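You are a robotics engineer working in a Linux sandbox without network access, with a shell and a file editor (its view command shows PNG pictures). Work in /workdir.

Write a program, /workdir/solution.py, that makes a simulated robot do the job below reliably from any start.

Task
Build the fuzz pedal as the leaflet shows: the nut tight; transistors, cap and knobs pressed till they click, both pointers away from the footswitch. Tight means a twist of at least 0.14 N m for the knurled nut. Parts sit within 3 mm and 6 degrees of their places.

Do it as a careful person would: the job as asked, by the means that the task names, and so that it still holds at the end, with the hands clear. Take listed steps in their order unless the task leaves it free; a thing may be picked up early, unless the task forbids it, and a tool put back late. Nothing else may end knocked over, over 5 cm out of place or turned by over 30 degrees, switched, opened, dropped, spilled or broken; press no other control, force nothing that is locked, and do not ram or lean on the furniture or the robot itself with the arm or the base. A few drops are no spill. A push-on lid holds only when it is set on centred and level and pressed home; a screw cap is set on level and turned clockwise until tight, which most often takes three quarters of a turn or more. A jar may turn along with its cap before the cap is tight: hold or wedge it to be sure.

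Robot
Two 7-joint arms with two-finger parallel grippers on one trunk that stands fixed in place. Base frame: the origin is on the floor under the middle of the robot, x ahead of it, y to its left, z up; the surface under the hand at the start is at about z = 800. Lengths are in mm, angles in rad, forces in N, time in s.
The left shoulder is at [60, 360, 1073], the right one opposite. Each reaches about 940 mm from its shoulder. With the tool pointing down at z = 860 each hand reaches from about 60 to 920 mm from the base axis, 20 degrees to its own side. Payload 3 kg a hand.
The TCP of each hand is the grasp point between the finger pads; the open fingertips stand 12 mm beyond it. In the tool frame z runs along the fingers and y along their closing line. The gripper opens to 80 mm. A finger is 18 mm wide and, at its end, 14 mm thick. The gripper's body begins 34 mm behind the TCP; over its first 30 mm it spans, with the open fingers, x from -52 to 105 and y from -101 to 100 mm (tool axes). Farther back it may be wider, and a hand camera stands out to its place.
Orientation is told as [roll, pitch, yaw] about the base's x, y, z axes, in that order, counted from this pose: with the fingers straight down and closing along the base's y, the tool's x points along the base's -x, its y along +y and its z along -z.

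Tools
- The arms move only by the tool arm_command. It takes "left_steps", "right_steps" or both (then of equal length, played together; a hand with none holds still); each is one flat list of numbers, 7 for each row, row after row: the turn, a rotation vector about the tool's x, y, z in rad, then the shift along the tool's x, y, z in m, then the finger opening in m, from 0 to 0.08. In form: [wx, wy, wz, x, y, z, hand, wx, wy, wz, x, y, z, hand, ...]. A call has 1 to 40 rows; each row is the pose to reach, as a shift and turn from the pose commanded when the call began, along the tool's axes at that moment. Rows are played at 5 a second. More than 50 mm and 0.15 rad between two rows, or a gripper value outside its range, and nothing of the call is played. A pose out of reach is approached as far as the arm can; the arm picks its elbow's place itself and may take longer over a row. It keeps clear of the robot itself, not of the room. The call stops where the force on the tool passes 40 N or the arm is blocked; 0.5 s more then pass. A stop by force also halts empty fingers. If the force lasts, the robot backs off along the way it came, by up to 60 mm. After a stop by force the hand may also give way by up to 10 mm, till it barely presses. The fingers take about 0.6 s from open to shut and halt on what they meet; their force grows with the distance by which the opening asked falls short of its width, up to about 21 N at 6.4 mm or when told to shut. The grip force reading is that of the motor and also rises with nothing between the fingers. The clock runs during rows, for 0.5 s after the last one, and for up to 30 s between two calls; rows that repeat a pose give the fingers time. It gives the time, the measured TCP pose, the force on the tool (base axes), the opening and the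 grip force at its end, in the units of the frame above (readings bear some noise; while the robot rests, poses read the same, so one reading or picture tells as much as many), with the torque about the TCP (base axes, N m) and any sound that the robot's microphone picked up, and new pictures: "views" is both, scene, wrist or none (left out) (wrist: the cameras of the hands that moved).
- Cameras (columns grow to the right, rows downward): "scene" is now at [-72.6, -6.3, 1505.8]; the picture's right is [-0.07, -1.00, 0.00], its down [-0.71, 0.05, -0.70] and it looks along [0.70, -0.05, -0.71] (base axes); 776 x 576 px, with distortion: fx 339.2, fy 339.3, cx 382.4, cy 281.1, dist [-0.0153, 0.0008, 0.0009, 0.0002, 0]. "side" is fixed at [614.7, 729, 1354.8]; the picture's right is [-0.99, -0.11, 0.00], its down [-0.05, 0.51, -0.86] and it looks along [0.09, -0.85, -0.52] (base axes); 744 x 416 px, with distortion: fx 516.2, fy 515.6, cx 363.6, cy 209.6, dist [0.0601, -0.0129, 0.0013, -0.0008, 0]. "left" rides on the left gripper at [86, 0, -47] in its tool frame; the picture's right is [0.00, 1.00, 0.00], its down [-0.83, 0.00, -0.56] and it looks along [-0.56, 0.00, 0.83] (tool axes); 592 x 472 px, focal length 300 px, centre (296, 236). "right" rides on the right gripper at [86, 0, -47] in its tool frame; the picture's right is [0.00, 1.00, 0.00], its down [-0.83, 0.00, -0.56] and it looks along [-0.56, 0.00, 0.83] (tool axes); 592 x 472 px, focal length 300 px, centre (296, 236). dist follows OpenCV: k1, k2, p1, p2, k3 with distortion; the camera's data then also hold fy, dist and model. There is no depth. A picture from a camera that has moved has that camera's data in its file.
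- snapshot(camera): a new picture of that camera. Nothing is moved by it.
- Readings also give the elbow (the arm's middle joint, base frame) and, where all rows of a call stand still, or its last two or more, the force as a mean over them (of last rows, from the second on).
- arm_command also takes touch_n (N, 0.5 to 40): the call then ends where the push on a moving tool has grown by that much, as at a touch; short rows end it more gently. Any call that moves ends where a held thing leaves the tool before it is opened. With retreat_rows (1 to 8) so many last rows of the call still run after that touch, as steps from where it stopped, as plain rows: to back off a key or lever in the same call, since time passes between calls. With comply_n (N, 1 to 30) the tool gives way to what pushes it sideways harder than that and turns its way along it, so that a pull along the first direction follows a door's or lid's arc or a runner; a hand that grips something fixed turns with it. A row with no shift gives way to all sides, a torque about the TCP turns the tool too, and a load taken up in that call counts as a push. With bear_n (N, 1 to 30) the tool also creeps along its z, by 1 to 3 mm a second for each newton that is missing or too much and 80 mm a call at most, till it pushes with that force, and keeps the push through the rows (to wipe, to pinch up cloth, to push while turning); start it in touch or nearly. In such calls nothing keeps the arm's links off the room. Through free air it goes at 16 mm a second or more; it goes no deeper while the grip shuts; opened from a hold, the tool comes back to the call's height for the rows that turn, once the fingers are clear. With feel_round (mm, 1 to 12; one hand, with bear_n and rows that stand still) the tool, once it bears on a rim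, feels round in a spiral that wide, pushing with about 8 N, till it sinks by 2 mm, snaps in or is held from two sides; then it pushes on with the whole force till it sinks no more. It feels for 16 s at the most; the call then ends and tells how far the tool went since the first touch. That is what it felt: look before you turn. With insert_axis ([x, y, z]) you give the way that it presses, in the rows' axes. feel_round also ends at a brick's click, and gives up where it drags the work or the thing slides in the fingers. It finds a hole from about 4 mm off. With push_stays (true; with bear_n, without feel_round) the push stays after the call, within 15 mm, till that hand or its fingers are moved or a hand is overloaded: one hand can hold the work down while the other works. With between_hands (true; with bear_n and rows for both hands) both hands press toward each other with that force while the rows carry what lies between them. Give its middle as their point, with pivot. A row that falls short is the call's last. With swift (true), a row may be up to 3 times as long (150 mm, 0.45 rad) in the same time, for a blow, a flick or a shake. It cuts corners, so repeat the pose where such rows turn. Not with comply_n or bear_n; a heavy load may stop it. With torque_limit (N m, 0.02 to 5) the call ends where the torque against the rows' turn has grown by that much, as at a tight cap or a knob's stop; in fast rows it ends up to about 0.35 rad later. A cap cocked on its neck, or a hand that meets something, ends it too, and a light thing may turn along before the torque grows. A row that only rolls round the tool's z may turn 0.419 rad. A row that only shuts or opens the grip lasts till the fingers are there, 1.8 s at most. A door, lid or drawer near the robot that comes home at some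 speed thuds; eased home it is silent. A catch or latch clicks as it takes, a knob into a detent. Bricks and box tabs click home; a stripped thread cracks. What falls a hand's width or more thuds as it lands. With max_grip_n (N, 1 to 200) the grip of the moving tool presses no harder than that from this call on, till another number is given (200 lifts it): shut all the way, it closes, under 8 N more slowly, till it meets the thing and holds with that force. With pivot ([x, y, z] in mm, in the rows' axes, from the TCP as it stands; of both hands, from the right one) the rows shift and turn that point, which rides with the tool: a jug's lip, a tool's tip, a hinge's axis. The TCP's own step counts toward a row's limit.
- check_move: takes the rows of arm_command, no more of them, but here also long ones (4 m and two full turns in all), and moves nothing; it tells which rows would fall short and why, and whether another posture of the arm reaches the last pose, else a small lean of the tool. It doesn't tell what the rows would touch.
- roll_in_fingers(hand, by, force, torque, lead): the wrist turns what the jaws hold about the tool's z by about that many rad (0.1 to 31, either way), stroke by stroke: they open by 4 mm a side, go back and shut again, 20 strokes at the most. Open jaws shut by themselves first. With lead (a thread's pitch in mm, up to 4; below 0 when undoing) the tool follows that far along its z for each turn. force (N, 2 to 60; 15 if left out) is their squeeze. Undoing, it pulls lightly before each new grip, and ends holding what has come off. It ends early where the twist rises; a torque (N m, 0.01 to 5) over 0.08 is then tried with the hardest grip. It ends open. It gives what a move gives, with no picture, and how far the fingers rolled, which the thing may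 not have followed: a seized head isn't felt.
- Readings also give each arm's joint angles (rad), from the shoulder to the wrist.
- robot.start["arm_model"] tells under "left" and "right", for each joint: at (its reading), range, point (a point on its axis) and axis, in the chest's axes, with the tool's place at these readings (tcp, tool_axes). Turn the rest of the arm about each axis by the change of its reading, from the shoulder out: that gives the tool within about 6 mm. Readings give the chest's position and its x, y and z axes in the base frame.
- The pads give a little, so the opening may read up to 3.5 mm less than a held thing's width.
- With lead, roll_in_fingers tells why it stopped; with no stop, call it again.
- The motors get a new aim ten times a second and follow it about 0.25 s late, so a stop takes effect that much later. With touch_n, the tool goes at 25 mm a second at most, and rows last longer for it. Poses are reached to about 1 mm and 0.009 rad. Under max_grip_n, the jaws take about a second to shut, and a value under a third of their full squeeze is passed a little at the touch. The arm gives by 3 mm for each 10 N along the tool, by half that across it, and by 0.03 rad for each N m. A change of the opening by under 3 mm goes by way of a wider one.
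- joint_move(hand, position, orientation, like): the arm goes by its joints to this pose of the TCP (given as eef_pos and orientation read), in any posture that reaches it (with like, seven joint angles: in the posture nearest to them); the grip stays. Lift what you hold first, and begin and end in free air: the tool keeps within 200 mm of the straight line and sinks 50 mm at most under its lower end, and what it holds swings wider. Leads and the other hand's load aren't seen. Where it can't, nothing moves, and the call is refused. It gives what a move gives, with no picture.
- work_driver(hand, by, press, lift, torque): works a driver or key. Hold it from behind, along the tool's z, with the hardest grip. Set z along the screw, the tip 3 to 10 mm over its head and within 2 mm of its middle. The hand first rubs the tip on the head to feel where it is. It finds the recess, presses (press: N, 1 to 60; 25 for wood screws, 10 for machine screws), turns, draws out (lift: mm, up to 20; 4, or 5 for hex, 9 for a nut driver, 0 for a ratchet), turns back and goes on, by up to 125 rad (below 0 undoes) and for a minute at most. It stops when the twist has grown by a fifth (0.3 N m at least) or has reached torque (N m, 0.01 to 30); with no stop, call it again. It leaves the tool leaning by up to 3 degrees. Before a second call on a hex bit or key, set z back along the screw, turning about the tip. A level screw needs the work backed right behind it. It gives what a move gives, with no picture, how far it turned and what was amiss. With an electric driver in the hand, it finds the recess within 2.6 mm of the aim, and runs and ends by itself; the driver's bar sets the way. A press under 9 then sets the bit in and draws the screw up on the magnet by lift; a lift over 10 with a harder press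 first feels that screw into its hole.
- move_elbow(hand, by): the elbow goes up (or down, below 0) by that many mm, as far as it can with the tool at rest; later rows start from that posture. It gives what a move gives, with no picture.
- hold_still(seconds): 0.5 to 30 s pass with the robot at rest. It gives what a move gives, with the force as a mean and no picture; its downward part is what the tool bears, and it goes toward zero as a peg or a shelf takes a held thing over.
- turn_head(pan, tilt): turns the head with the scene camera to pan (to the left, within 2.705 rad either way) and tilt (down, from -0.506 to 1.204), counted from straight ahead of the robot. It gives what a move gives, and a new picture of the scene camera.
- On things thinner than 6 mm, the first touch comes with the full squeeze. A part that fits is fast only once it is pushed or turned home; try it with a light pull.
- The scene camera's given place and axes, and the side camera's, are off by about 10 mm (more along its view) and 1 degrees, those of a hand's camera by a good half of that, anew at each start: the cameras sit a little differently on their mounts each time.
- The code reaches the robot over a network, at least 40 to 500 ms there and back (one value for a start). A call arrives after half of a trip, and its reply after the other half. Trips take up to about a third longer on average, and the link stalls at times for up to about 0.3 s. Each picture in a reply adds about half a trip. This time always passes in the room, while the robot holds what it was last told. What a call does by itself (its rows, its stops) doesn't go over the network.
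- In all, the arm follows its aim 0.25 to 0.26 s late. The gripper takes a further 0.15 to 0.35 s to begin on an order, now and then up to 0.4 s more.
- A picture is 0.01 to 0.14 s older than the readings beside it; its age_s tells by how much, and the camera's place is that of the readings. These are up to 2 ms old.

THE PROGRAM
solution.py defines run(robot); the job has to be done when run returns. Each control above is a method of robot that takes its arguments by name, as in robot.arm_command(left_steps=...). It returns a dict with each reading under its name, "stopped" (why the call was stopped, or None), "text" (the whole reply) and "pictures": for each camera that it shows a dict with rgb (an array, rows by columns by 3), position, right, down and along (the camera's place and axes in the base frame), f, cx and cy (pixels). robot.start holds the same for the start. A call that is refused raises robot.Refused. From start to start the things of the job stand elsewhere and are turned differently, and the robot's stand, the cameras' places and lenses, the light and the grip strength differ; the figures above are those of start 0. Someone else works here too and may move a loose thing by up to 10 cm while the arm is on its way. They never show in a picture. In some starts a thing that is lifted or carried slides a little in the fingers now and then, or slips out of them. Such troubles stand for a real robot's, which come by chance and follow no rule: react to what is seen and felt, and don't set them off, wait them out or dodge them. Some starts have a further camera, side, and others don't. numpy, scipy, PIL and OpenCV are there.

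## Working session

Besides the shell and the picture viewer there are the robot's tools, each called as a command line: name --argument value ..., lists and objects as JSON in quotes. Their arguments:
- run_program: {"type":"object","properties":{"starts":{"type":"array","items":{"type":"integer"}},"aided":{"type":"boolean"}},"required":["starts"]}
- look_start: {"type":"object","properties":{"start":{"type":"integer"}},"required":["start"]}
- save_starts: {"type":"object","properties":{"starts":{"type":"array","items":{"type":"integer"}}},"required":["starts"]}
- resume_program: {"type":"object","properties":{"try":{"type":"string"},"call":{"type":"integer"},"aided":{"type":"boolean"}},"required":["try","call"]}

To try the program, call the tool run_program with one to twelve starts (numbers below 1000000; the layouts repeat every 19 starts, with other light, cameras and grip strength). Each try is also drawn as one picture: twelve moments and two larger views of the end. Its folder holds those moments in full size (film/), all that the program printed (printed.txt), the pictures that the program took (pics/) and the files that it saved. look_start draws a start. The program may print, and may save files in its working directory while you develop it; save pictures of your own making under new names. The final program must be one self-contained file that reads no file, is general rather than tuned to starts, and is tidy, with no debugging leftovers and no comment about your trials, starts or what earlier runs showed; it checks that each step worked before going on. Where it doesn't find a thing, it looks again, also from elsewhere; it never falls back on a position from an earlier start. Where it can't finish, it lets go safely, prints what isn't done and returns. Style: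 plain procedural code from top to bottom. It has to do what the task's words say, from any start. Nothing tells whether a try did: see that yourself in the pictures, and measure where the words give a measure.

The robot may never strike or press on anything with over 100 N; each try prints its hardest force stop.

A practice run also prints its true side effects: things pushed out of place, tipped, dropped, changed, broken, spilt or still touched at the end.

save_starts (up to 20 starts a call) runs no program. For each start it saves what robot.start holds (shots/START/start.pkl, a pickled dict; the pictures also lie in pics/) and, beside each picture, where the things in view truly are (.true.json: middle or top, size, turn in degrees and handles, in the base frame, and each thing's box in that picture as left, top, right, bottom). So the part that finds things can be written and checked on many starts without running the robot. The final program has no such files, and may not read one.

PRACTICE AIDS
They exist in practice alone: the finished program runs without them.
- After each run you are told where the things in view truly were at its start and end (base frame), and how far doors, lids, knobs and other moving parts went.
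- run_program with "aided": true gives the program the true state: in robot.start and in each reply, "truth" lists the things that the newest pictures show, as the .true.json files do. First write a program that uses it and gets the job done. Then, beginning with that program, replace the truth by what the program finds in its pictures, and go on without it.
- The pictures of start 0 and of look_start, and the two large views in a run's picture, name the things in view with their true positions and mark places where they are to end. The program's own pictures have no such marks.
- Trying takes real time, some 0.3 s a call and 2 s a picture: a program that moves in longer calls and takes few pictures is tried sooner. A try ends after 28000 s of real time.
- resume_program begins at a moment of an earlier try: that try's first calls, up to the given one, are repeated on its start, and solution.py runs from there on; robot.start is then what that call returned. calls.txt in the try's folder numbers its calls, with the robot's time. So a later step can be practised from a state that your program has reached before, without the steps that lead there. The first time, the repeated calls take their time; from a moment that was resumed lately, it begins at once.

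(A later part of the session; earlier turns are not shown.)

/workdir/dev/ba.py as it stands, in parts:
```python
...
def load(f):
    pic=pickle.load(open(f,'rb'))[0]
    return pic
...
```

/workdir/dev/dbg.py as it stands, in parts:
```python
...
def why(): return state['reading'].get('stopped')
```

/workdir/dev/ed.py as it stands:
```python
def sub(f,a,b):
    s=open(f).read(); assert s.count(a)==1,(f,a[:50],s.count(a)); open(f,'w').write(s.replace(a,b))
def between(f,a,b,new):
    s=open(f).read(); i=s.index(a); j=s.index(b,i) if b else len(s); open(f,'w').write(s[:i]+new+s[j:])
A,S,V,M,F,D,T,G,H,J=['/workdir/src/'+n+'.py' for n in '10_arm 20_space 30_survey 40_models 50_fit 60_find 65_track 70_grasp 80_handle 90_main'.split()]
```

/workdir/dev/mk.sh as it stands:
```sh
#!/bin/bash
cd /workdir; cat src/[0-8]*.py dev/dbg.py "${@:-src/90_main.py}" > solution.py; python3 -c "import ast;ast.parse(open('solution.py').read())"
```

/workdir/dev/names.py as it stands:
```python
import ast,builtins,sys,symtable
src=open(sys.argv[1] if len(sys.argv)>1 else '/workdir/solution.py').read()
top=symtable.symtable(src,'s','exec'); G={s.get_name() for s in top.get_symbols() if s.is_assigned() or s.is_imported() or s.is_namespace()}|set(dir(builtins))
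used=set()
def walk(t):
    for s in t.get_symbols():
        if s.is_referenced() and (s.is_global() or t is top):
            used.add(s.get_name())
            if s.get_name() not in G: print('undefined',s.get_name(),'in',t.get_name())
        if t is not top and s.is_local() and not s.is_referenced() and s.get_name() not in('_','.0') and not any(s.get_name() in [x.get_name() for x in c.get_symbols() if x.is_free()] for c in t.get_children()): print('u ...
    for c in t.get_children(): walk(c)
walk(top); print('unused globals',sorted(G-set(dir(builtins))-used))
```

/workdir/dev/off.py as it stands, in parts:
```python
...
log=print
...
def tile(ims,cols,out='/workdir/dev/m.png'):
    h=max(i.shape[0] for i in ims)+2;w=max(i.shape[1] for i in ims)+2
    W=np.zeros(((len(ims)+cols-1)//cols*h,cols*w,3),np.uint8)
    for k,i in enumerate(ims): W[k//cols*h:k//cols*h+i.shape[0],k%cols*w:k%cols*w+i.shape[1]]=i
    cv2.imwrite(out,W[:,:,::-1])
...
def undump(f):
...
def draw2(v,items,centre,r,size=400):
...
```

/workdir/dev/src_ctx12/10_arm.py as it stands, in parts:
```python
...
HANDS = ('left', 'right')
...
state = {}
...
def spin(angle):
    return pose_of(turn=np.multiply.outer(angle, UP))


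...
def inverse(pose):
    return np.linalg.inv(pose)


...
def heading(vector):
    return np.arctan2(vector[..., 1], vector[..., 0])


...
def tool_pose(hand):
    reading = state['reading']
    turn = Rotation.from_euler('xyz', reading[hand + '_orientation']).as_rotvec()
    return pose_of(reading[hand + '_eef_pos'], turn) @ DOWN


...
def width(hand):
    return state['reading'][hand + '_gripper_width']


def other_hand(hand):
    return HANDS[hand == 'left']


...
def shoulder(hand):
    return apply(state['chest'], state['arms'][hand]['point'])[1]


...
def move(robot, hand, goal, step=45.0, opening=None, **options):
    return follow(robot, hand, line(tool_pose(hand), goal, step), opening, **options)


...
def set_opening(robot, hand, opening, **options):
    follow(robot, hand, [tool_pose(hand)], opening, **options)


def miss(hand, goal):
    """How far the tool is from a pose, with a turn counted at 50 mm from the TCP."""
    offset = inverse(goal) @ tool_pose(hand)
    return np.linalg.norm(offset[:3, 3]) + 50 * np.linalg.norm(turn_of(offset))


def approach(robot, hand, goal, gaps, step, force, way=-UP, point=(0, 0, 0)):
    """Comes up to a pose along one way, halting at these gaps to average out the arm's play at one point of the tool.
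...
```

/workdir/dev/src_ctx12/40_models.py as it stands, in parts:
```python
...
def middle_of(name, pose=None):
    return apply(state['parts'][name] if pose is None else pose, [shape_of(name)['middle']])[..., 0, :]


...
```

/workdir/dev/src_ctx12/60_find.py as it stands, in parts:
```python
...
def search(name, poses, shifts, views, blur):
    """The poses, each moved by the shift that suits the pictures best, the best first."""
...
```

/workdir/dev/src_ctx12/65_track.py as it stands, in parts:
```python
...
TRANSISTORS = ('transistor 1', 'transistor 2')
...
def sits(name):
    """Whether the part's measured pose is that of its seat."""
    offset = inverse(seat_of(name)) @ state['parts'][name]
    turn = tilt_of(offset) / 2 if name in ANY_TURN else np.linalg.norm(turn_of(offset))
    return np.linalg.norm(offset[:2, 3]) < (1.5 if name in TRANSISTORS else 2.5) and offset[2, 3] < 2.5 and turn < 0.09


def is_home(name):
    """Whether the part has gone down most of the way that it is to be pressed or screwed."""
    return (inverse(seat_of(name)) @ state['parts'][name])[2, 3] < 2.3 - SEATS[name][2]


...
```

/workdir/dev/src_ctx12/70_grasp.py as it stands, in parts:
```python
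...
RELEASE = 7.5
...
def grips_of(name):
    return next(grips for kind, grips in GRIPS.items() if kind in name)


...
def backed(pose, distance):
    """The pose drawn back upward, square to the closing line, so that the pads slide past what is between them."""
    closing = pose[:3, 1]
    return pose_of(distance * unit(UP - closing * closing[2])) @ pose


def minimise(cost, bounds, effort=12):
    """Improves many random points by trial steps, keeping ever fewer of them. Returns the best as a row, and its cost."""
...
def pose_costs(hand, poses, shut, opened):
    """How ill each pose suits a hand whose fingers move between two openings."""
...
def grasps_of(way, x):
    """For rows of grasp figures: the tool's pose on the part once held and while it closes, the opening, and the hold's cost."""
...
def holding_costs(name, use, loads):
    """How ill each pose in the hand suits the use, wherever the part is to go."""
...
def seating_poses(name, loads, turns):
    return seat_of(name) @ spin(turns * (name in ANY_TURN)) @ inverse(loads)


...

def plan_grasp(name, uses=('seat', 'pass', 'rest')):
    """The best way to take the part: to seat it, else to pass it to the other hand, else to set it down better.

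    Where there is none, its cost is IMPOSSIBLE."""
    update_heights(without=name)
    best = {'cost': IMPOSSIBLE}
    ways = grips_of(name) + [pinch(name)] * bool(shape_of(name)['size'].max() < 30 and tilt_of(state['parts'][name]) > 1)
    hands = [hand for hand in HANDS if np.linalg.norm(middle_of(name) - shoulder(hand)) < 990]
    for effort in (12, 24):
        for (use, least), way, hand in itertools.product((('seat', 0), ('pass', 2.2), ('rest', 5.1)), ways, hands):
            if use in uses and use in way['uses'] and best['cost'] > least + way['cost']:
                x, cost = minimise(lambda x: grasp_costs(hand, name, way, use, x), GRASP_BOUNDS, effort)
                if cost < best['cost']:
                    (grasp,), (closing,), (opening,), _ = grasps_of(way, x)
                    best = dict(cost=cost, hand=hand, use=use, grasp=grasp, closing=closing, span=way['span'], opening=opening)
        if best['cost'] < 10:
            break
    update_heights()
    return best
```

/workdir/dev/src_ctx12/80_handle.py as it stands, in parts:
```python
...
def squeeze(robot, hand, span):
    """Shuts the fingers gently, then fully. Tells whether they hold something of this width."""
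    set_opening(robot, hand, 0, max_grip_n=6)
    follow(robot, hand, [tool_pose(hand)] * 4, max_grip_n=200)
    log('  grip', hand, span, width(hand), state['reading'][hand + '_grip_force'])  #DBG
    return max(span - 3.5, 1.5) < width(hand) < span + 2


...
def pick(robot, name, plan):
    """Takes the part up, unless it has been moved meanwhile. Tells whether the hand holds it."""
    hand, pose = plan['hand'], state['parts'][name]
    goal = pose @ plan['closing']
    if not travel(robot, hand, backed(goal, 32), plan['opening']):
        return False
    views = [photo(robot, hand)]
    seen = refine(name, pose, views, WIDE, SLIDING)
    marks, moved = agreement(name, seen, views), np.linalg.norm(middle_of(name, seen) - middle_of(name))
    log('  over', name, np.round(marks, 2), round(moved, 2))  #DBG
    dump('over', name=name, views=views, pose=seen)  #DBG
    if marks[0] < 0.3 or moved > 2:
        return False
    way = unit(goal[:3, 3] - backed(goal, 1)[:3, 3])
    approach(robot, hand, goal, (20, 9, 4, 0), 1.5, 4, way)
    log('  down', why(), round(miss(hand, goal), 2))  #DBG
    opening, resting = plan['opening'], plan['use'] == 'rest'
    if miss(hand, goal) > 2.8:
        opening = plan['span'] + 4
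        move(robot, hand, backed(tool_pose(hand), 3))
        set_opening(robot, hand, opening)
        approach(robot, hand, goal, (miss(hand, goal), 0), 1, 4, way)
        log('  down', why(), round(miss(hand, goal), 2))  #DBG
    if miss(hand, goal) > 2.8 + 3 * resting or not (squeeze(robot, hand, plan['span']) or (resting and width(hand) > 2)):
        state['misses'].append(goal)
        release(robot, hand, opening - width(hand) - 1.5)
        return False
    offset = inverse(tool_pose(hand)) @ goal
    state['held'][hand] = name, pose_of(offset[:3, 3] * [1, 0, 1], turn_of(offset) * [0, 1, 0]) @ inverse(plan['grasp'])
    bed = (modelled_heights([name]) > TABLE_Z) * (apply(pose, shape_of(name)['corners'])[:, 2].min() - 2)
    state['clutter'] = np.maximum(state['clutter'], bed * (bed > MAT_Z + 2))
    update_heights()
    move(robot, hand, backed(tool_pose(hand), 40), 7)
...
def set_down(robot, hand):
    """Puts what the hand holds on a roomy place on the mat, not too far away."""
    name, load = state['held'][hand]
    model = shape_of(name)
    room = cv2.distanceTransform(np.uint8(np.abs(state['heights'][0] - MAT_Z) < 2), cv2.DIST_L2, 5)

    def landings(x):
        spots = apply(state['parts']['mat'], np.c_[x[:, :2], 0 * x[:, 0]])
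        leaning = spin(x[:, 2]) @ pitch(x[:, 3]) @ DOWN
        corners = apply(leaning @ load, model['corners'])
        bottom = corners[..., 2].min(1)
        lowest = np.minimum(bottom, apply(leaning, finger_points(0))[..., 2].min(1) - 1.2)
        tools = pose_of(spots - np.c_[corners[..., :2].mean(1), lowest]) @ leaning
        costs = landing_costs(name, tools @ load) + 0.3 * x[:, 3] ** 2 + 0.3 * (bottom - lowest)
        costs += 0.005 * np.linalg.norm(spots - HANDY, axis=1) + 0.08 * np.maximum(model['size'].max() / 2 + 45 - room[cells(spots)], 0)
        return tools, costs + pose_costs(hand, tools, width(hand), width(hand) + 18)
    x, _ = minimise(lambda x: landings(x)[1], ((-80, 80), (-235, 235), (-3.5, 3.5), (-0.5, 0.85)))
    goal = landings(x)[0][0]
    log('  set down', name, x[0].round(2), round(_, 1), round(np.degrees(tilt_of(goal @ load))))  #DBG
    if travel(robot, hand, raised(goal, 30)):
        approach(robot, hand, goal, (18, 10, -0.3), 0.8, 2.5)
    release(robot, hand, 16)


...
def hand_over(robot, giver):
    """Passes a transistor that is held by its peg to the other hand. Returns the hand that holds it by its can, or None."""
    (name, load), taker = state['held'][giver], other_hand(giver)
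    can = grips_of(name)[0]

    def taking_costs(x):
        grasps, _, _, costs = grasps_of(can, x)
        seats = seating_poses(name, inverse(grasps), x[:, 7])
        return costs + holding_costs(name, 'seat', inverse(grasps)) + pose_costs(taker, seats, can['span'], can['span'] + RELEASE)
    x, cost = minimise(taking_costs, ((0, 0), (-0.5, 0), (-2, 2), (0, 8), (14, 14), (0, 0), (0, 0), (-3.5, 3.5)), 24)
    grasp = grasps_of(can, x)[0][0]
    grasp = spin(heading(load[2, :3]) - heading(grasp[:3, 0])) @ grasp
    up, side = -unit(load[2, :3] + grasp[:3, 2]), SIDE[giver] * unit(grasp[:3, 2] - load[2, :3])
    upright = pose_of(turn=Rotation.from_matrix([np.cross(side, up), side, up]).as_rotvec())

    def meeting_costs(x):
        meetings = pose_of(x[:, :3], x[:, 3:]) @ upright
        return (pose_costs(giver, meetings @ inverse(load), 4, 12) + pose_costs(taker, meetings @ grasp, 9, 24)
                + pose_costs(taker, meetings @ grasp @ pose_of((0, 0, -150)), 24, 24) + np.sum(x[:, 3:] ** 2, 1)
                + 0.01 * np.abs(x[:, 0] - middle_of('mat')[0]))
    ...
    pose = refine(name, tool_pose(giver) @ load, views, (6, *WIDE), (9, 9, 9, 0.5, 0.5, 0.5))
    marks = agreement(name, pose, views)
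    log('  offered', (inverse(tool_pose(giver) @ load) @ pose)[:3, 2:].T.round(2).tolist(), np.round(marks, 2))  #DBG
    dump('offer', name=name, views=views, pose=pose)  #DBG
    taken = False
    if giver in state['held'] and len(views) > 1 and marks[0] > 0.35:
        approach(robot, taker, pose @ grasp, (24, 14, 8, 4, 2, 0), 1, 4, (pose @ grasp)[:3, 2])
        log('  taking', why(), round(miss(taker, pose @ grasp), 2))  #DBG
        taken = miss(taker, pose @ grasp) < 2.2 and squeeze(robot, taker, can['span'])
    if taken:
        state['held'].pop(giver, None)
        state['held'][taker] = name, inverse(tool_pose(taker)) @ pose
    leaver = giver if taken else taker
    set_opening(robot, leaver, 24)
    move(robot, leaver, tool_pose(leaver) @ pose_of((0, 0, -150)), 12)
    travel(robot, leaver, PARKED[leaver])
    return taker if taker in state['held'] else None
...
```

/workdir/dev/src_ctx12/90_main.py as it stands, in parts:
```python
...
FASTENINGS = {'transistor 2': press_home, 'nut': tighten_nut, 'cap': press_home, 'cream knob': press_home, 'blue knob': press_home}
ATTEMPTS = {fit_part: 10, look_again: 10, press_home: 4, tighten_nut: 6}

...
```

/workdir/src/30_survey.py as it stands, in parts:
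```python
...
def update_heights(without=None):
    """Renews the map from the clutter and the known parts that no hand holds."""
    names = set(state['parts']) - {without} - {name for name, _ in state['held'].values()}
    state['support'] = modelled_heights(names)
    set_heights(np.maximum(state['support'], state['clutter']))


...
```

View /workdir/dev/m.png

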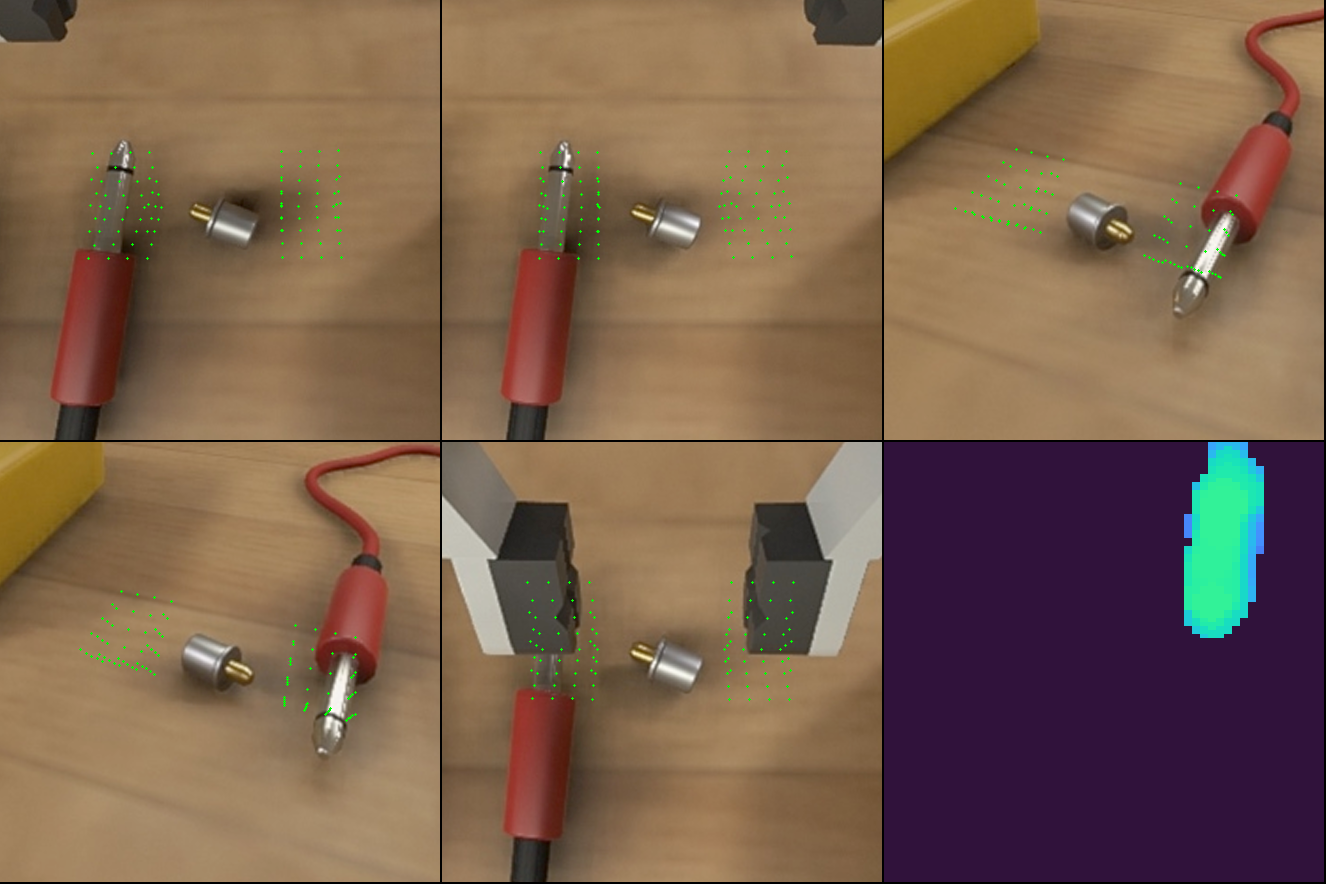

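```bash
cd /workdir; python3 - <<'E'
import glob,re
for f in sorted(glob.glob('runs/0[34][0689]_*/log.txt')):
    L=[l.rstrip() for l in open(f) if 'dump' not in l]
    n=int(f.split('start')[1].split('/')[0])
    for i,l in enumerate(L):
        if '  down ' in l and '  down ' in L[i+1]:
            over=[x for x in L[i-3:i] if 'over' in x][-1].split('[')[0].split('over')[1]
            loc=[x for x in L[:i] if 'locate' in x][-1]
            print(f[5:17],n%19,over,re.search(r'\[.*?\] tilt \d+',loc).group(0),l.split()[-1],L[i+1].split()[-1],'|',L[i+2][:40],'|',L[i+3][:30])
E
cat > dev/t_x.py <<'E'
exec(open('/workdir/dev/off.py').read())
ims=[]
for run in ('040_start230','038_start211'):
  for f in sorted(glob.glob(f'/workdir/runs/{run}/d*_locate_transistor2.pkl'))[:4]:
    d=undump(f); ims.append(draw2(d['views'][0],[],np.array([950,-190,805]),70,330))
tile(ims,4)
E
OMP_NUM_THREADS=1 python3 dev/t_x.py
```

```text
038_start211 2  transistor 2  [ 942.3 -171.8  803.9] tilt 92 7.32 7.45 | 475 STEP fit_part transistor 2 1 | 490  locate transistor 2 [ 942
038_start211 2  transistor 2  [ 942.2 -172.   803.2] tilt 95 7.1 5.81 | 535 STEP fit_part transistor 2 2 | 551  locate transistor 2 [ 943
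038_start211 2  transistor 2  [ 943.3 -172.4  805.4] tilt 95 6.52 1.79 | 598   grip right 15 15.9 44.1 | 601   set down transistor 2 [-
038_start216 7  battery  [ 739.  -306.7  807.9] tilt 0 7.23 1.06 | 535   grip right 48.3 48.0 26.9 | 537   set down battery [-39.79
038_start226 17  battery  [ 745.6 -197.4  807.9] tilt 0 5.94 6.06 | 494 STEP fit_part battery 1 | 506  locate battery [ 745.5 -1
038_start226 17  battery  [ 745.5 -196.5  807.9] tilt 0 8.52 8.94 | 544 STEP fit_part battery 2 | 555  locate battery [ 745.6 -1
039_start228 0  blue knob  [753.   76.  808.5] tilt 0 3.41 1.17 | 1371   grip left 19.8 18.2 35.3 | 1378   in hand [ 0.22  0.06 -0
039_start236 8  blue knob  [857.2  46.7 807.9] tilt 1 4.49 0.77 | 1523   grip left 19.8 18.3 28.1 | 1526   set down blue knob [-46
039_start242 14  battery  [901.2 -31.6 807.9] tilt 0 4.1 1.04 | 987   grip right 25.6 25.9 24.0 | 989   set down battery [ -38.4
040_start230 2  transistor 2  [ 942.  -171.9  805.4] tilt 95 7.0 5.94 | 396 STEP fit_part transistor 2 1 | 413  locate transistor 2 [ 941
040_start230 2  transistor 2  [ 941.9 -171.8  805.4] tilt 95 6.65 6.35 | 448 STEP fit_part transistor 2 2 | 464  locate transistor 2 [ 942
040_start230 2  transistor 2  [ 943.3 -157.6  805.4] tilt 95 3.25 5.12 | 557   grip right 15.0 4.7 37.4 | 559   set down transistor 2 [-
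040_start235 7  battery  [ 739.2 -306.2  808. ] tilt 0 6.51 5.12 | 553 STEP fit_part battery 1 | 567  locate battery [ 739.  -3
040_start245 17  battery  [ 745.4 -197.4  807.9] tilt 0 6.14 6.15 | 494 STEP fit_part battery 1 | 507  locate battery [ 745.4 -1
040_start245 17  battery  [ 745.4 -197.1  807.9] tilt 0 8.03 8.15 | 549 STEP fit_part battery 2 | 563  locate battery [ 745.3 -1
040_start249 2  transistor 2  [ 942.1 -171.6  805.4] tilt 95 7.15 5.2 | 425   grip right 15.0 1.2 0.1 | 427 STEP fit_part transistor 2
040_start254 7  battery  [ 739.  -306.6  807.9] tilt 0 7.1 1.26 | 539   grip right 48.3 48.1 39.0 | 541   set down battery [-40.22
```

View /workdir/dev/m.png

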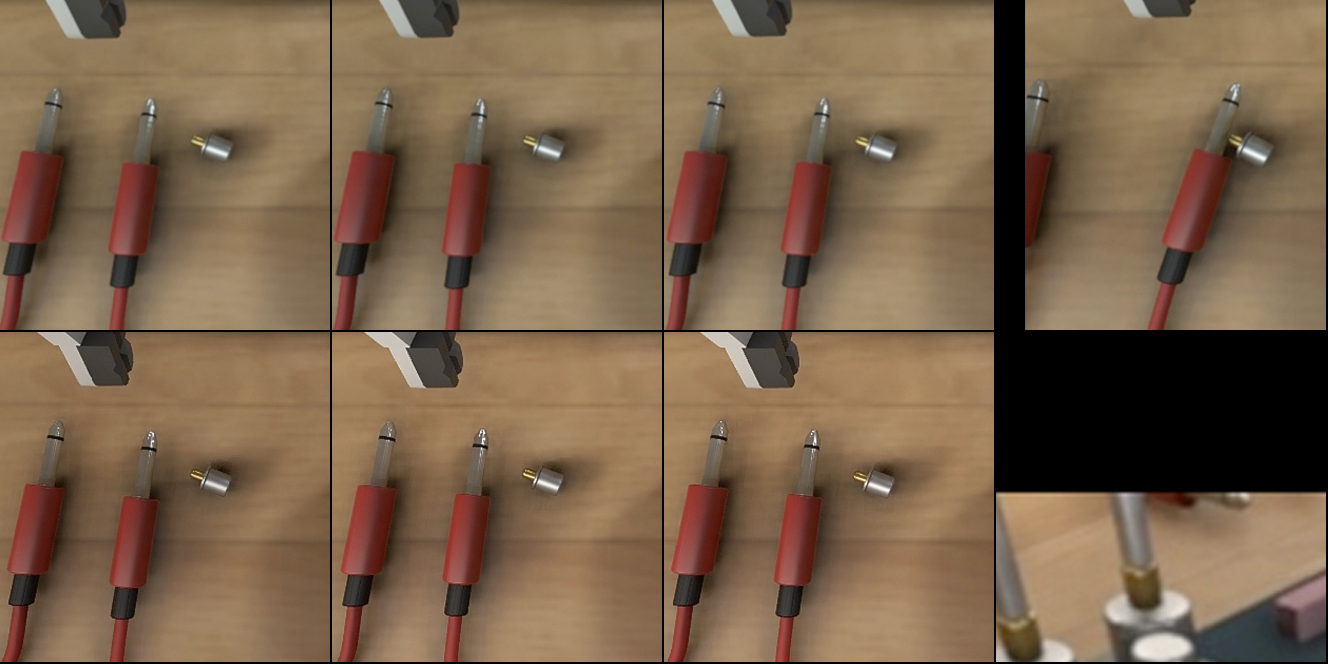

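```bash
cd /workdir; python3 - <<'E'
exec(open('/workdir/dev/ed.py').read())
between(H,'''    opening, resting = plan['opening'], plan['use'] == 'rest'
''','''        state['misses'].append(goal)''','''    opening = plan['opening']
    for clearance in (7, 4):
        if miss(hand, goal) > 2.8:
            set_opening(robot, hand, opening + 14)
            opening = min(opening, plan['span'] + clearance)
            move(robot, hand, backed(tool_pose(hand), 5))
            set_opening(robot, hand, opening)
            approach(robot, hand, goal, (miss(hand, goal), 0), 1, 4, way)
            log('  down', why(), state['reading'][hand + '_ft_force'], round(miss(hand, goal), 2))  #DBG
    if miss(hand, goal) > 2.8 or not (squeeze(robot, hand, plan['span']) or (plan['use'] == 'rest' and width(hand) > 2)):
''')
sub(H,'''    log('  down', why(), round(miss(hand, goal), 2))  #DBG
    opening =''','''    log('  down', why(), state['reading'][hand + '_ft_force'], round(miss(hand, goal), 2))  #DBG
    opening =''')
sub(H,'''    """Takes the part up, unless it has been moved meanwhile. Tells whether the hand holds it."""''',
'''    """Takes the part up, unless it has been moved meanwhile. Tells whether the hand holds it.

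    Where a finger lands on something beside the part, it draws that outward and comes down again closer in."""''')
between(H,'''    can = grips_of(name)[0]
''','''    grasp = spin(heading(load[2, :3])''','''    cost, grasp, span = plan_taking(taker, name)
''')
sub(H,"squeeze(robot, taker, can['span'])","squeeze(robot, taker, span)")
sub(G,'''def plan_grasp(''','''def plan_taking(hand, name):
    """The best hold on the can of a transistor that is to be taken from the other hand and seated: cost, grasp and span."""
    can = grips_of(name)[0]

    def taking_costs(x):
        grasps, _, _, costs = grasps_of(can, x)
        seats = seating_poses(name, inverse(grasps), x[:, 7])
        return costs + holding_costs(name, 'seat', inverse(grasps)) + pose_costs(hand, seats, can['span'], can['span'] + RELEASE)
    x, cost = minimise(taking_costs, ((0, 0), (-0.5, 0), (-2, 2), (0, 8), (14, 14), (0, 0), (0, 0), (-3.5, 3.5)), 24)
    return cost, grasps_of(can, x)[0][0], can['span']


def plan_grasp(''')
sub(G,'''                if cost < best['cost']:
''','''                if use == 'pass' and cost < best['cost']:
                    cost += plan_taking(other_hand(hand), name)[0]
                if cost < best['cost']:
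''')
sub(H,'''    """Puts what the hand holds on a roomy place on the mat, not too far away."""''','''    """Puts what the hand holds on a roomy place on the mat, not too far away; a transistor where both hands reach it."""''')
sub(H,'''        return tools, costs + pose_costs(hand, tools, width(hand), width(hand) + 18)''','''        for each in HANDS * (name in TRANSISTORS):
            costs += 0.04 * np.maximum(np.linalg.norm(spots - shoulder(each), axis=1) - 820, 0)
        return tools, costs + pose_costs(hand, tools, width(hand), width(hand) + 18)''')
sub(J,'fit_part: 10, look_again: 10','fit_part: 14, look_again: 10')
E
grep -h meeting runs/0[34][0689]*/log.txt | awk '{print $(NF-1)}' | sort -n | uniq -c | tr '\n' ';'; grep -v -e dump -e spot -e elbow runs/040_start235/log.txt | sed -n '/STEP fit_part transistor 2/,/STEP fit_part cover/p' | cut -c1-170
```

```text
     12 0.1;      1 0.2;      1 1.5;      1 1.7;      1 50.4;      5 51.1;300 STEP fit_part transistor 2 0
332  locate transistor 2 [606.3  44.2 818.8] tilt 41 yaw -25.2 [  0.17   0.02 -62.48] off [ -4.8 -15.9  -1.2] 
362  locate transistor 2 [687.8  57.4 817.3] tilt 95 yaw -104.9 [  0.77   0.73 162.07] off [0.5 0.3 0. ] 
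362  plan transistor 2 ('left', 'pass', 3.2, 4.2, 10, 10)
371   over transistor 2 [ 0.67  0.83 48.74  0.69] 0.54
377   down None 1.32
380   grip left 4.2 3.3 23.2
382   meeting [ 615.    -28.61 1014.29    0.     -0.     -0.  ] 0.1 0.0
399   offered [[-0.02, 0.0, 1.0], [1.93, 0.12, 0.45]] [  0.62   0.72 127.93   0.02]
407   taking None 1.03
411   grip right 9.2 8.8 14.1
426   in hand [-0.09 -0.02 -0.91] [ 0.   0.6 -0. ] [0.48 0.32 0.29 0.38 0.44] 8.8 [ 631.5 -113.8  860.6] 
432   lowered stopped in row 4 (TOUCH [0.42 0.87 2.85] 
436   peck stopped in row 13 TOUCH [ 0.38 -0.3   1.55] 
440   peck stopped in row 9 (TOUCH [ 0.22 -0.13  1.65] 
442   peck stopped in row 6 (TOUCH [ 0.7  -0.24  2.35] 
447   peck stopped in row 12 TOUCH [-0.38  0.12  2.25] 
451   peck stopped in row 11 TOUCH [-0.98  0.34  1.95] 
453   peck stopped in row 6 (TOUCH [-0.16  0.07  1.95] 
467  assembly 0.77 [-0.1 -0.1 -0.6] [615.  -99.9 812. ] -0.1 1 
467  inspect board [ 0.1 -0.2 -0.2] [-0.   0.4  0.4] [   0.72    0.81 1762.57    0.03] True 
467  inspect transistor 1 [-0.2  0.1  0.2] [  -0.1   -0.4 -152.5] [  0.64   0.83 187.02   0.  ] True 
467  inspect transistor 2 [-0.5  0.8 -0. ] [  -5.    -4.3 -107.3] [  0.64   0.75 163.16   0.  ] True 
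467 STEP press_home transistor 2 0
467   press ('transistor 1', 'transistor 2') right (array([[0.  , 0.76]]), 1.727713517141165e-07)
481    heard: snap, snap
481   pressed stopped in row 33 TOUCH [ 1.24 -0.23 -8.34] [0.4, -1.0, 2.0]
500  assembly 0.77 [ 0.1  0.2 -0.4] [615.2 -99.7 812. ] -0.0 1 
500  inspect board [ 0.4  0.2 -0.2] [-0.1  0.5 -0. ] [   0.71    0.8  1686.89    0.05] True 
500  inspect transistor 1 [-0.8 -1.2 -4.9] [  -6.5   -2.3 -148.8] [  0.66   0.78 171.24   0.  ] True 
500  inspect transistor 2 [-1.7  0.3 -4.4] [ -8.3   5.  -95.7] [  0.68   0.69 157.21   0.  ] False 
500 STEP look_again transistor 2 0
515  assembly 0.75 [ 0.  -0.1 -0.5] [615.2 -99.8 812. ] 0.1 1 
515  inspect board [ 0.4  0.2 -0.1] [-0.1  0.6 -0.1] [   0.71    0.8  1719.74    0.12] True 
515  inspect transistor 2 [-1.2 -1.2 -4.6] [-6.7  6.7  7.7] [  0.63   0.67 138.27   0.  ] False 
515 STEP fit_part battery 0
530  locate battery [ 739.2 -306.2  808. ] tilt 0 yaw -108.8 [  0.61   0.69 611.39] off [0.5 0.2 0. ] 
530  plan battery ('right', 'seat', 0.9, 48.3, 62, 7)
540   over battery [  0.7    0.73 193.52   0.  ] 0.37
545   down stopped in row 2 (TOUCH 6.51
551   down stopped in row 8 (TOUCH 5.12
553 STEP fit_part battery 1
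567  locate battery [ 739.  -306.3  807.9] tilt 0 yaw -109.0 [  0.61   0.68 593.61] off [-0.3 -0.1 -0. ] 
581  assembly 0.76 [-0.  -0.  -0.5] [615.2 -99.9 812. ] -0.0 1 
581  inspect board [ 0.3  0.3 -0.5] [0.1 0.7 0.2] [   0.71    0.79 1684.34    0.  ] True 
581  plan battery ('right', 'seat', 3.5, 48.3, 54, 8)
587   over battery [  0.69   0.74 193.9    0.  ] 0.26
593   down None 1.26
596   grip right 48.3 48.0 21.7
607   in hand [-0.25 -0.24 -0.06] [ 0.2 -1.1 -0.5] [0.67 0.68 0.29 0.59 0.68] 48.0 [587.5 -98.8 848.8] 
614   lowered stopped in row 11 TOUCH [-0.06 -0.49  0.42] 
629  assembly 0.73 [ 0.2  0.1 -0.3] [615.4 -99.8 812. ] 0.1 1 
629  inspect board [ 0.4  0.1 -0.3] [0.3 0.  0.1] [   0.69    0.75 1463.58    0.12] True 
629  inspect battery [-0.1 -0.4  0.1] [-1.2  0.2 -0.6] [  0.62   0.76 661.74   0.  ] True 
629 STEP fit_part cover 0
```

```bash
cd /workdir; python3 - <<'E'
import glob,re
for f in sorted(glob.glob('runs/0[34][06789]_*/log.txt')):
    L=[l.rstrip() for l in open(f) if 'dump' not in l]
    for i,l in enumerate(L):
        if 'STEP press_home transistor' in l:
            def g(x):
                m=re.findall(r'\[(.*?)\]',x); t=[float(a) for a in m[1].split()]; return f"({t[0]:5.1f} {t[1]:5.1f} {t[2]:4.0f} {x.split()[-1] if 'TRUE' in x else ''})"
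            before=[g(x) for x in L[i-4:i] if 'inspect transistor' in x]
            after=[g(x) for x in L[i:i+12] if 'inspect transistor' in x][:2]
            pr=[x for x in L[i:i+8] if 'pressed' in x]
            print(f[5:17],*before,'->',*after,pr[0].split('TOUCH')[-1].split(']')[0] if pr else '')
E
grep -n "dump" runs/040_start235/log.txt | awk '$1 ~ /:(467|500|515)$/'; cat dev/v2.py
```

```text
036_start190 ( -4.1   0.9  -87 t4) (  1.6   0.6   48 t1) -> (  0.7   3.4  -90 t1) (  2.4   4.6   55 t1) 552   pressed None [ 0.48 -1.55 -9.03
036_start193 ( -3.3  -2.7   -5 t2) ( -4.0   5.1  129 t1) -> (  2.3   4.7  -17 t0) (  7.8   5.8  129 t1) 438   pressed None [ 1.06 -0.53 -9.54
036_start194 ( -0.3  -0.3 -104 t1) (  2.9  -0.3   80 t1) -> (  4.1   1.2  -98 t0) (  3.0   1.1   85 t0) 639   pressed None [ 1.64 -0.05 -9.17
036_start196 ( -6.0   0.3  -49 t7) ( -2.7  -5.4 -150 t5) -> ( -5.2  -0.2  -48 t0) ( -5.3  -7.5 -147 t0) 430   pressed None [ 0.37 -0.07 -8.62
036_start198 ( -5.1   0.0 -177 t4) (  1.9  -0.3  -38 t2) -> ( -4.5  -0.8 -172 t1) ( -1.8   1.2  -36 t0)  [-0.33  0.87 -8.3 
036_start200 (  0.4  -0.9 -114 t1) (  1.1   1.1  -10 t2) -> (  0.9   2.2 -114 t1) ( -1.3   1.7  -14 t1) 465   pressed None [ 0.91  0.84 -8.59
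036_start205 ( -4.7   3.6   92 t5) ( -2.5  -1.3  -44 t3) -> ( -3.0  -1.2   93 t0) (  0.1  -3.3  -56 t0) 455   pressed None [ 0.79 -0.94 -8.7 
036_start206 (  1.3  -0.5  169 t1) (  4.0  -0.2  158 t1) -> ( -2.1  -4.6  160 t0) (  6.4   2.3  151 t0) 480   pressed None [ 0.77  0.17 -8.03
036_start208 ( -3.2   5.6  -94 t7) ( -5.8  -1.0  -70 t6) -> ( -0.8   5.3  -78 t5) ( -8.5  -4.1  -80 t5) 482   pressed None [ 0.6  -1.16 -7.11
038_start210 ( -2.2  -5.5  -36 t5) (  2.2  -2.5  -54 t3) -> (  1.5   0.1  -28 t2) (  0.2  -1.0  -58 t1) 410   pressed None [ 1.51  0.16 -8.1 
038_start211 (  6.8  -2.8  -78 t6) (  1.1   0.6 -125 t1) -> (  5.2  -0.7  -88 t3) ( -0.6   0.9 -124 t0) 786   pressed None [ 0.52 -0.09 -7.9 
038_start213 ( -1.1  -2.1  -31 t3) (  0.7  -2.2  151 t2) -> (  3.3  -8.8  -30 t1) (-10.1  -5.1  132 t1) 520   pressed None [ 0.92 -0.79 -8.28
038_start216 (  4.6   2.4   -5 t6) ( -0.1   1.3   37 t0) -> (  0.7  -1.3   -2 t2) ( -2.4   0.5   43 t0)  [ 0.5   0.11 -7.6 
038_start218 (  0.6  -1.9   -9 t1) ( -5.5   2.3   85 t5) -> ( -1.2  -3.5   -8 t1) ( -8.0   2.6   93 t2) 476   pressed None [ 1.08  0.49 -7.93
038_start220 ( -8.8  -9.6 -142 t11) ( -3.7  -0.9  -51 t3) -> ( -1.0   2.2 -144 t1) ( -0.4  -2.3  -56 t1) 505   pressed None [ 0.24 -2.3  -9.47
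038_start221 ( -1.4  -1.8  125 t0) ( -3.6  -1.7   15 t3) -> (  5.7  -5.5  138 t0) ( -2.7  -0.8    8 t1) 478   pressed None [ 1.33  1.2  -8.66
038_start222 (  2.9   3.2  -84 t3) (  5.2  -4.8  126 t2) -> (  3.4  -2.9  -85 t0) (  2.1  -0.5  137 t0) 728   pressed None [ 1.09  0.06 -9.47
038_start223 ( -0.4   0.4  109 t2) ( -1.8  -0.3   54 t2) -> ( -2.2  -5.1   92 t1) ( -3.3  -3.1   56 t1) 611   pressed None [ 1.01 -0.69 -9.74
038_start225 (  1.6   1.3  -19 t3) (  4.9   1.6   71 t5) -> (  3.8   2.3   -9 t0) (  3.5   2.2   79 t2) 430   pressed None [ 0.36  1.8  -8.7 
038_start226 ( -5.6  -4.3 -169 t5) ( -0.8   2.9  127 t3) -> (  2.4   3.8 -178 t1) (  0.3   2.1  142 t1) 431   pressed None [ 0.75 -1.44 -8.42
038_start227 (  2.6   2.5  -29 t3) (  4.8  -2.0  144 t2) -> (  1.2   3.9  -26 t0) (  4.4   5.7  133 t0) 858   pressed None [-0.06  0.64 -8.61
039_start228 ( -4.3   1.5  -34 ) (  0.3  -5.1   39 ) -> ( -1.7  -2.6  -31 ) ( -3.2  -3.1   49 ) 640   pressed None [ 1.72  0.34 -9.24
039_start231 ( -4.3   2.2   29 ) ( -3.8   4.8   69 ) -> (  2.8  -1.0   27 ) ( -2.2  -0.2   80 ) 537   pressed None [-0.11 -2.51 -9.56
039_start233 ( -1.2   0.8   37 ) ( -2.3  -4.2  -16 ) -> (  4.3   0.3   28 ) ( 11.9   6.0  -14 )  [ 0.46 -0.15 -7.22
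039_start234 (  2.0  -2.2  111 ) (  0.4  -2.6  -81 ) -> ( -0.0  -2.5  106 ) ( -0.5  -2.8  -86 ) 483   pressed None [ 1.33 -0.3  -8.4 
039_start236 ( -0.7   3.4  -61 ) (  2.0  -0.8   98 ) -> (  3.2   5.1  -67 ) (  3.2  -0.1   97 ) 724   pressed None [ 0.4   0.04 -8.9 
039_start238 (  0.0  -2.7  -30 ) (  1.3  -0.4 -161 ) -> ( -2.4  -1.2  -30 ) ( -4.4  -5.2 -169 ) 443   pressed None [ 1.05  1.23 -8.43
039_start239 ( -0.2   1.2  -48 ) ( -1.8   1.4   56 ) -> (  2.4   2.2  -41 ) ( -1.1   1.9   52 ) 625   pressed None [-0.38  0.39 -8.55
039_start242 (  3.0   8.5   84 ) ( -1.8   0.4   13 ) -> (  4.8   3.0   87 ) ( -2.3  -2.5    9 ) 573   pressed None [ 0.26 -1.42 -9.42
039_start243 ( -1.9  -1.0   60 ) ( -3.5   0.8   21 ) -> ( -1.3  -3.3   65 ) ( -1.4  -1.6   24 ) 844   pressed None [ 0.72 -1.08 -8.93
039_start244 (  0.1   1.5  -60 ) (  3.4  -3.2  155 ) -> ( -2.3   1.3  -64 ) (  4.8   0.4  152 ) 516   pressed None [ 0.24  0.95 -9.13
039_start246 ( -0.9   1.9  107 ) (  0.8   0.3  121 ) -> ( -0.1   3.2  111 ) (  0.9   4.6  124 ) 753   pressed None [ 0.61  0.9  -9.34
040_start229 ( -4.5   3.2  147 ) (  2.3   2.0   33 ) -> ( -1.3  -0.4  133 ) (  0.4  -0.2   15 ) 462   pressed None [ 0.35  0.19 -8.17
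040_start232 (-10.4   1.6  -92 ) ( -0.2  -1.1  -66 ) -> ( -2.0  -2.0  -89 ) (  3.1  -7.7  -63 ) 581   pressed None [-0.2  -1.53 -8.46
040_start235 ( -0.1  -0.4 -152 ) ( -5.0  -4.3 -107 ) -> ( -6.5  -2.3 -149 ) ( -8.3   5.0  -96 )  [ 1.24 -0.23 -8.34
040_start237 ( -0.4   0.8   16 ) ( -2.1   0.5   44 ) -> ( -0.4  -2.8   19 ) ( -3.7  -1.5   38 ) 397   pressed None [ 1.44  0.39 -8.93
040_start240 (  1.6  -1.4  -23 ) (  2.8   1.5  -96 ) -> (  2.3   1.1  -32 ) ( -2.5  -0.7 -102 ) 409   pressed None [ 1.05  1.03 -9.18
040_start241 ( -3.0   5.7 -162 ) ( -0.4   2.6  -29 ) -> ( -8.8  -3.4 -159 ) ( -3.1   4.9  -29 ) 384   pressed None [ 0.79 -0.97 -8.04
040_start245 (  8.0  -3.6   46 ) (  1.9   0.5    4 ) -> (  4.8  -2.8   47 ) (  1.6  -1.1    4 ) 436   pressed None [ 1.74 -0.64 -8.67
040_start252 (  2.7  -1.1 -102 ) ( -0.1  -2.8   54 ) -> (  1.3  -0.6  -92 ) (  0.9   3.5   48 ) 514   pressed None [ 0.34  0.61 -8.94
040_start254 (  1.5   5.2  177 ) ( -4.6   1.6  -18 ) -> (  3.8   8.0 -177 ) ( -1.5   1.4  -13 )  [ 0.05 -0.45 -8.91
040_start258 ( -4.0  -1.1  -47 ) ( -4.8  -2.9  -49 ) -> ( -1.7   2.7  -46 ) ( -2.3  -3.9  -52 ) 450   pressed None [ 0.7   0.07 -8.9 
97:467    dump 17 inspect real 653
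107:500    dump 18 inspect real 680
112:515    dump 19 inspect real 692
exec(open('/workdir/dev/off.py').read())
ims=[]
R=float(os.environ.get('R',25)); S=int(os.environ.get('S',300))
for a in sys.argv[1:]:
    run,k=a.split(':'); d=undump(dfile('*'+run,int(k))); name,pose=d['name'],d['pose']; c=middle_of(name,pose)
    state['parts'].pop(name,None)
    for v in d['views'][:4]:
        ims.append(draw2(v,[(name,pose)]*(len(ims)%2),c,R,S))
        print(a,name,c.round(),v['hand'],int(np.linalg.norm(camera(v)[:3,3]-c)),np.round(agreement(name,pose,[v]),2))
tile(ims,4)
```

```bash
cd /workdir; python3 - <<'E'
exec(open('/workdir/dev/ed.py').read())
sub(T,'''    return np.linalg.norm(offset[:2, 3]) < (1.5 if name in TRANSISTORS else 2.5) and offset[2, 3] < 2.5 and turn < 0.09''',
'''    leeway = 1.5 if name in TRANSISTORS and not is_home(name) else 2.5
    return np.linalg.norm(offset[:2, 3]) < leeway and offset[2, 3] < 2.5 and turn < 0.09''')
E
cat > dev/t_x.py <<'E'
exec(open('/workdir/dev/off.py').read())
np.set_printoptions(suppress=True,precision=2)
for f in sorted(glob.glob('/workdir/runs/040_start230/d*_locate_transistor2.pkl'))[6:8]:
    d=undump(f); name=d['name']; state['parts'][name]=d['pose']; state['misses']=[]
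    t=time.time(); p=plan_grasp(name); print(middle_of(name),{k:v for k,v in p.items() if k not in('grasp','closing')},time.time()-t)
    state['held'][p['hand']]=name,inverse(p['grasp']); update_heights(); state['reading'][p['hand']+'_gripper_width']=9
    def travel(r,h,g,o=None): print('goal',g[:3,3]); return False
    release=lambda *a:0
    set_down(None,p['hand'])
E
OMP_NUM_THREADS=1 python3 dev/t_x.py; dev/mk.sh; python3 dev/names.py | grep undefined
```

```text
[ 737.07 -208.83  817.33] {'cost': np.float64(5.270398788974698), 'hand': 'right', 'use': 'rest', 'span': 9.2, 'opening': np.float64(23.165065218509703)} 2.4638187885284424
  set down transistor 2 [-69.94  97.52   1.38   0.  ] 2.3 95
goal [696.64  59.08 857.53]
[ 739.4  -208.57  817.32] {'cost': np.float64(5.266359208082748), 'hand': 'right', 'use': 'rest', 'span': 9.2, 'opening': np.float64(22.946914957283333)} 2.3986825942993164
  set down transistor 2 [-69.93  97.09   1.25  -0.  ] 2.3 95
goal [697.96  58.26 857.81]
```

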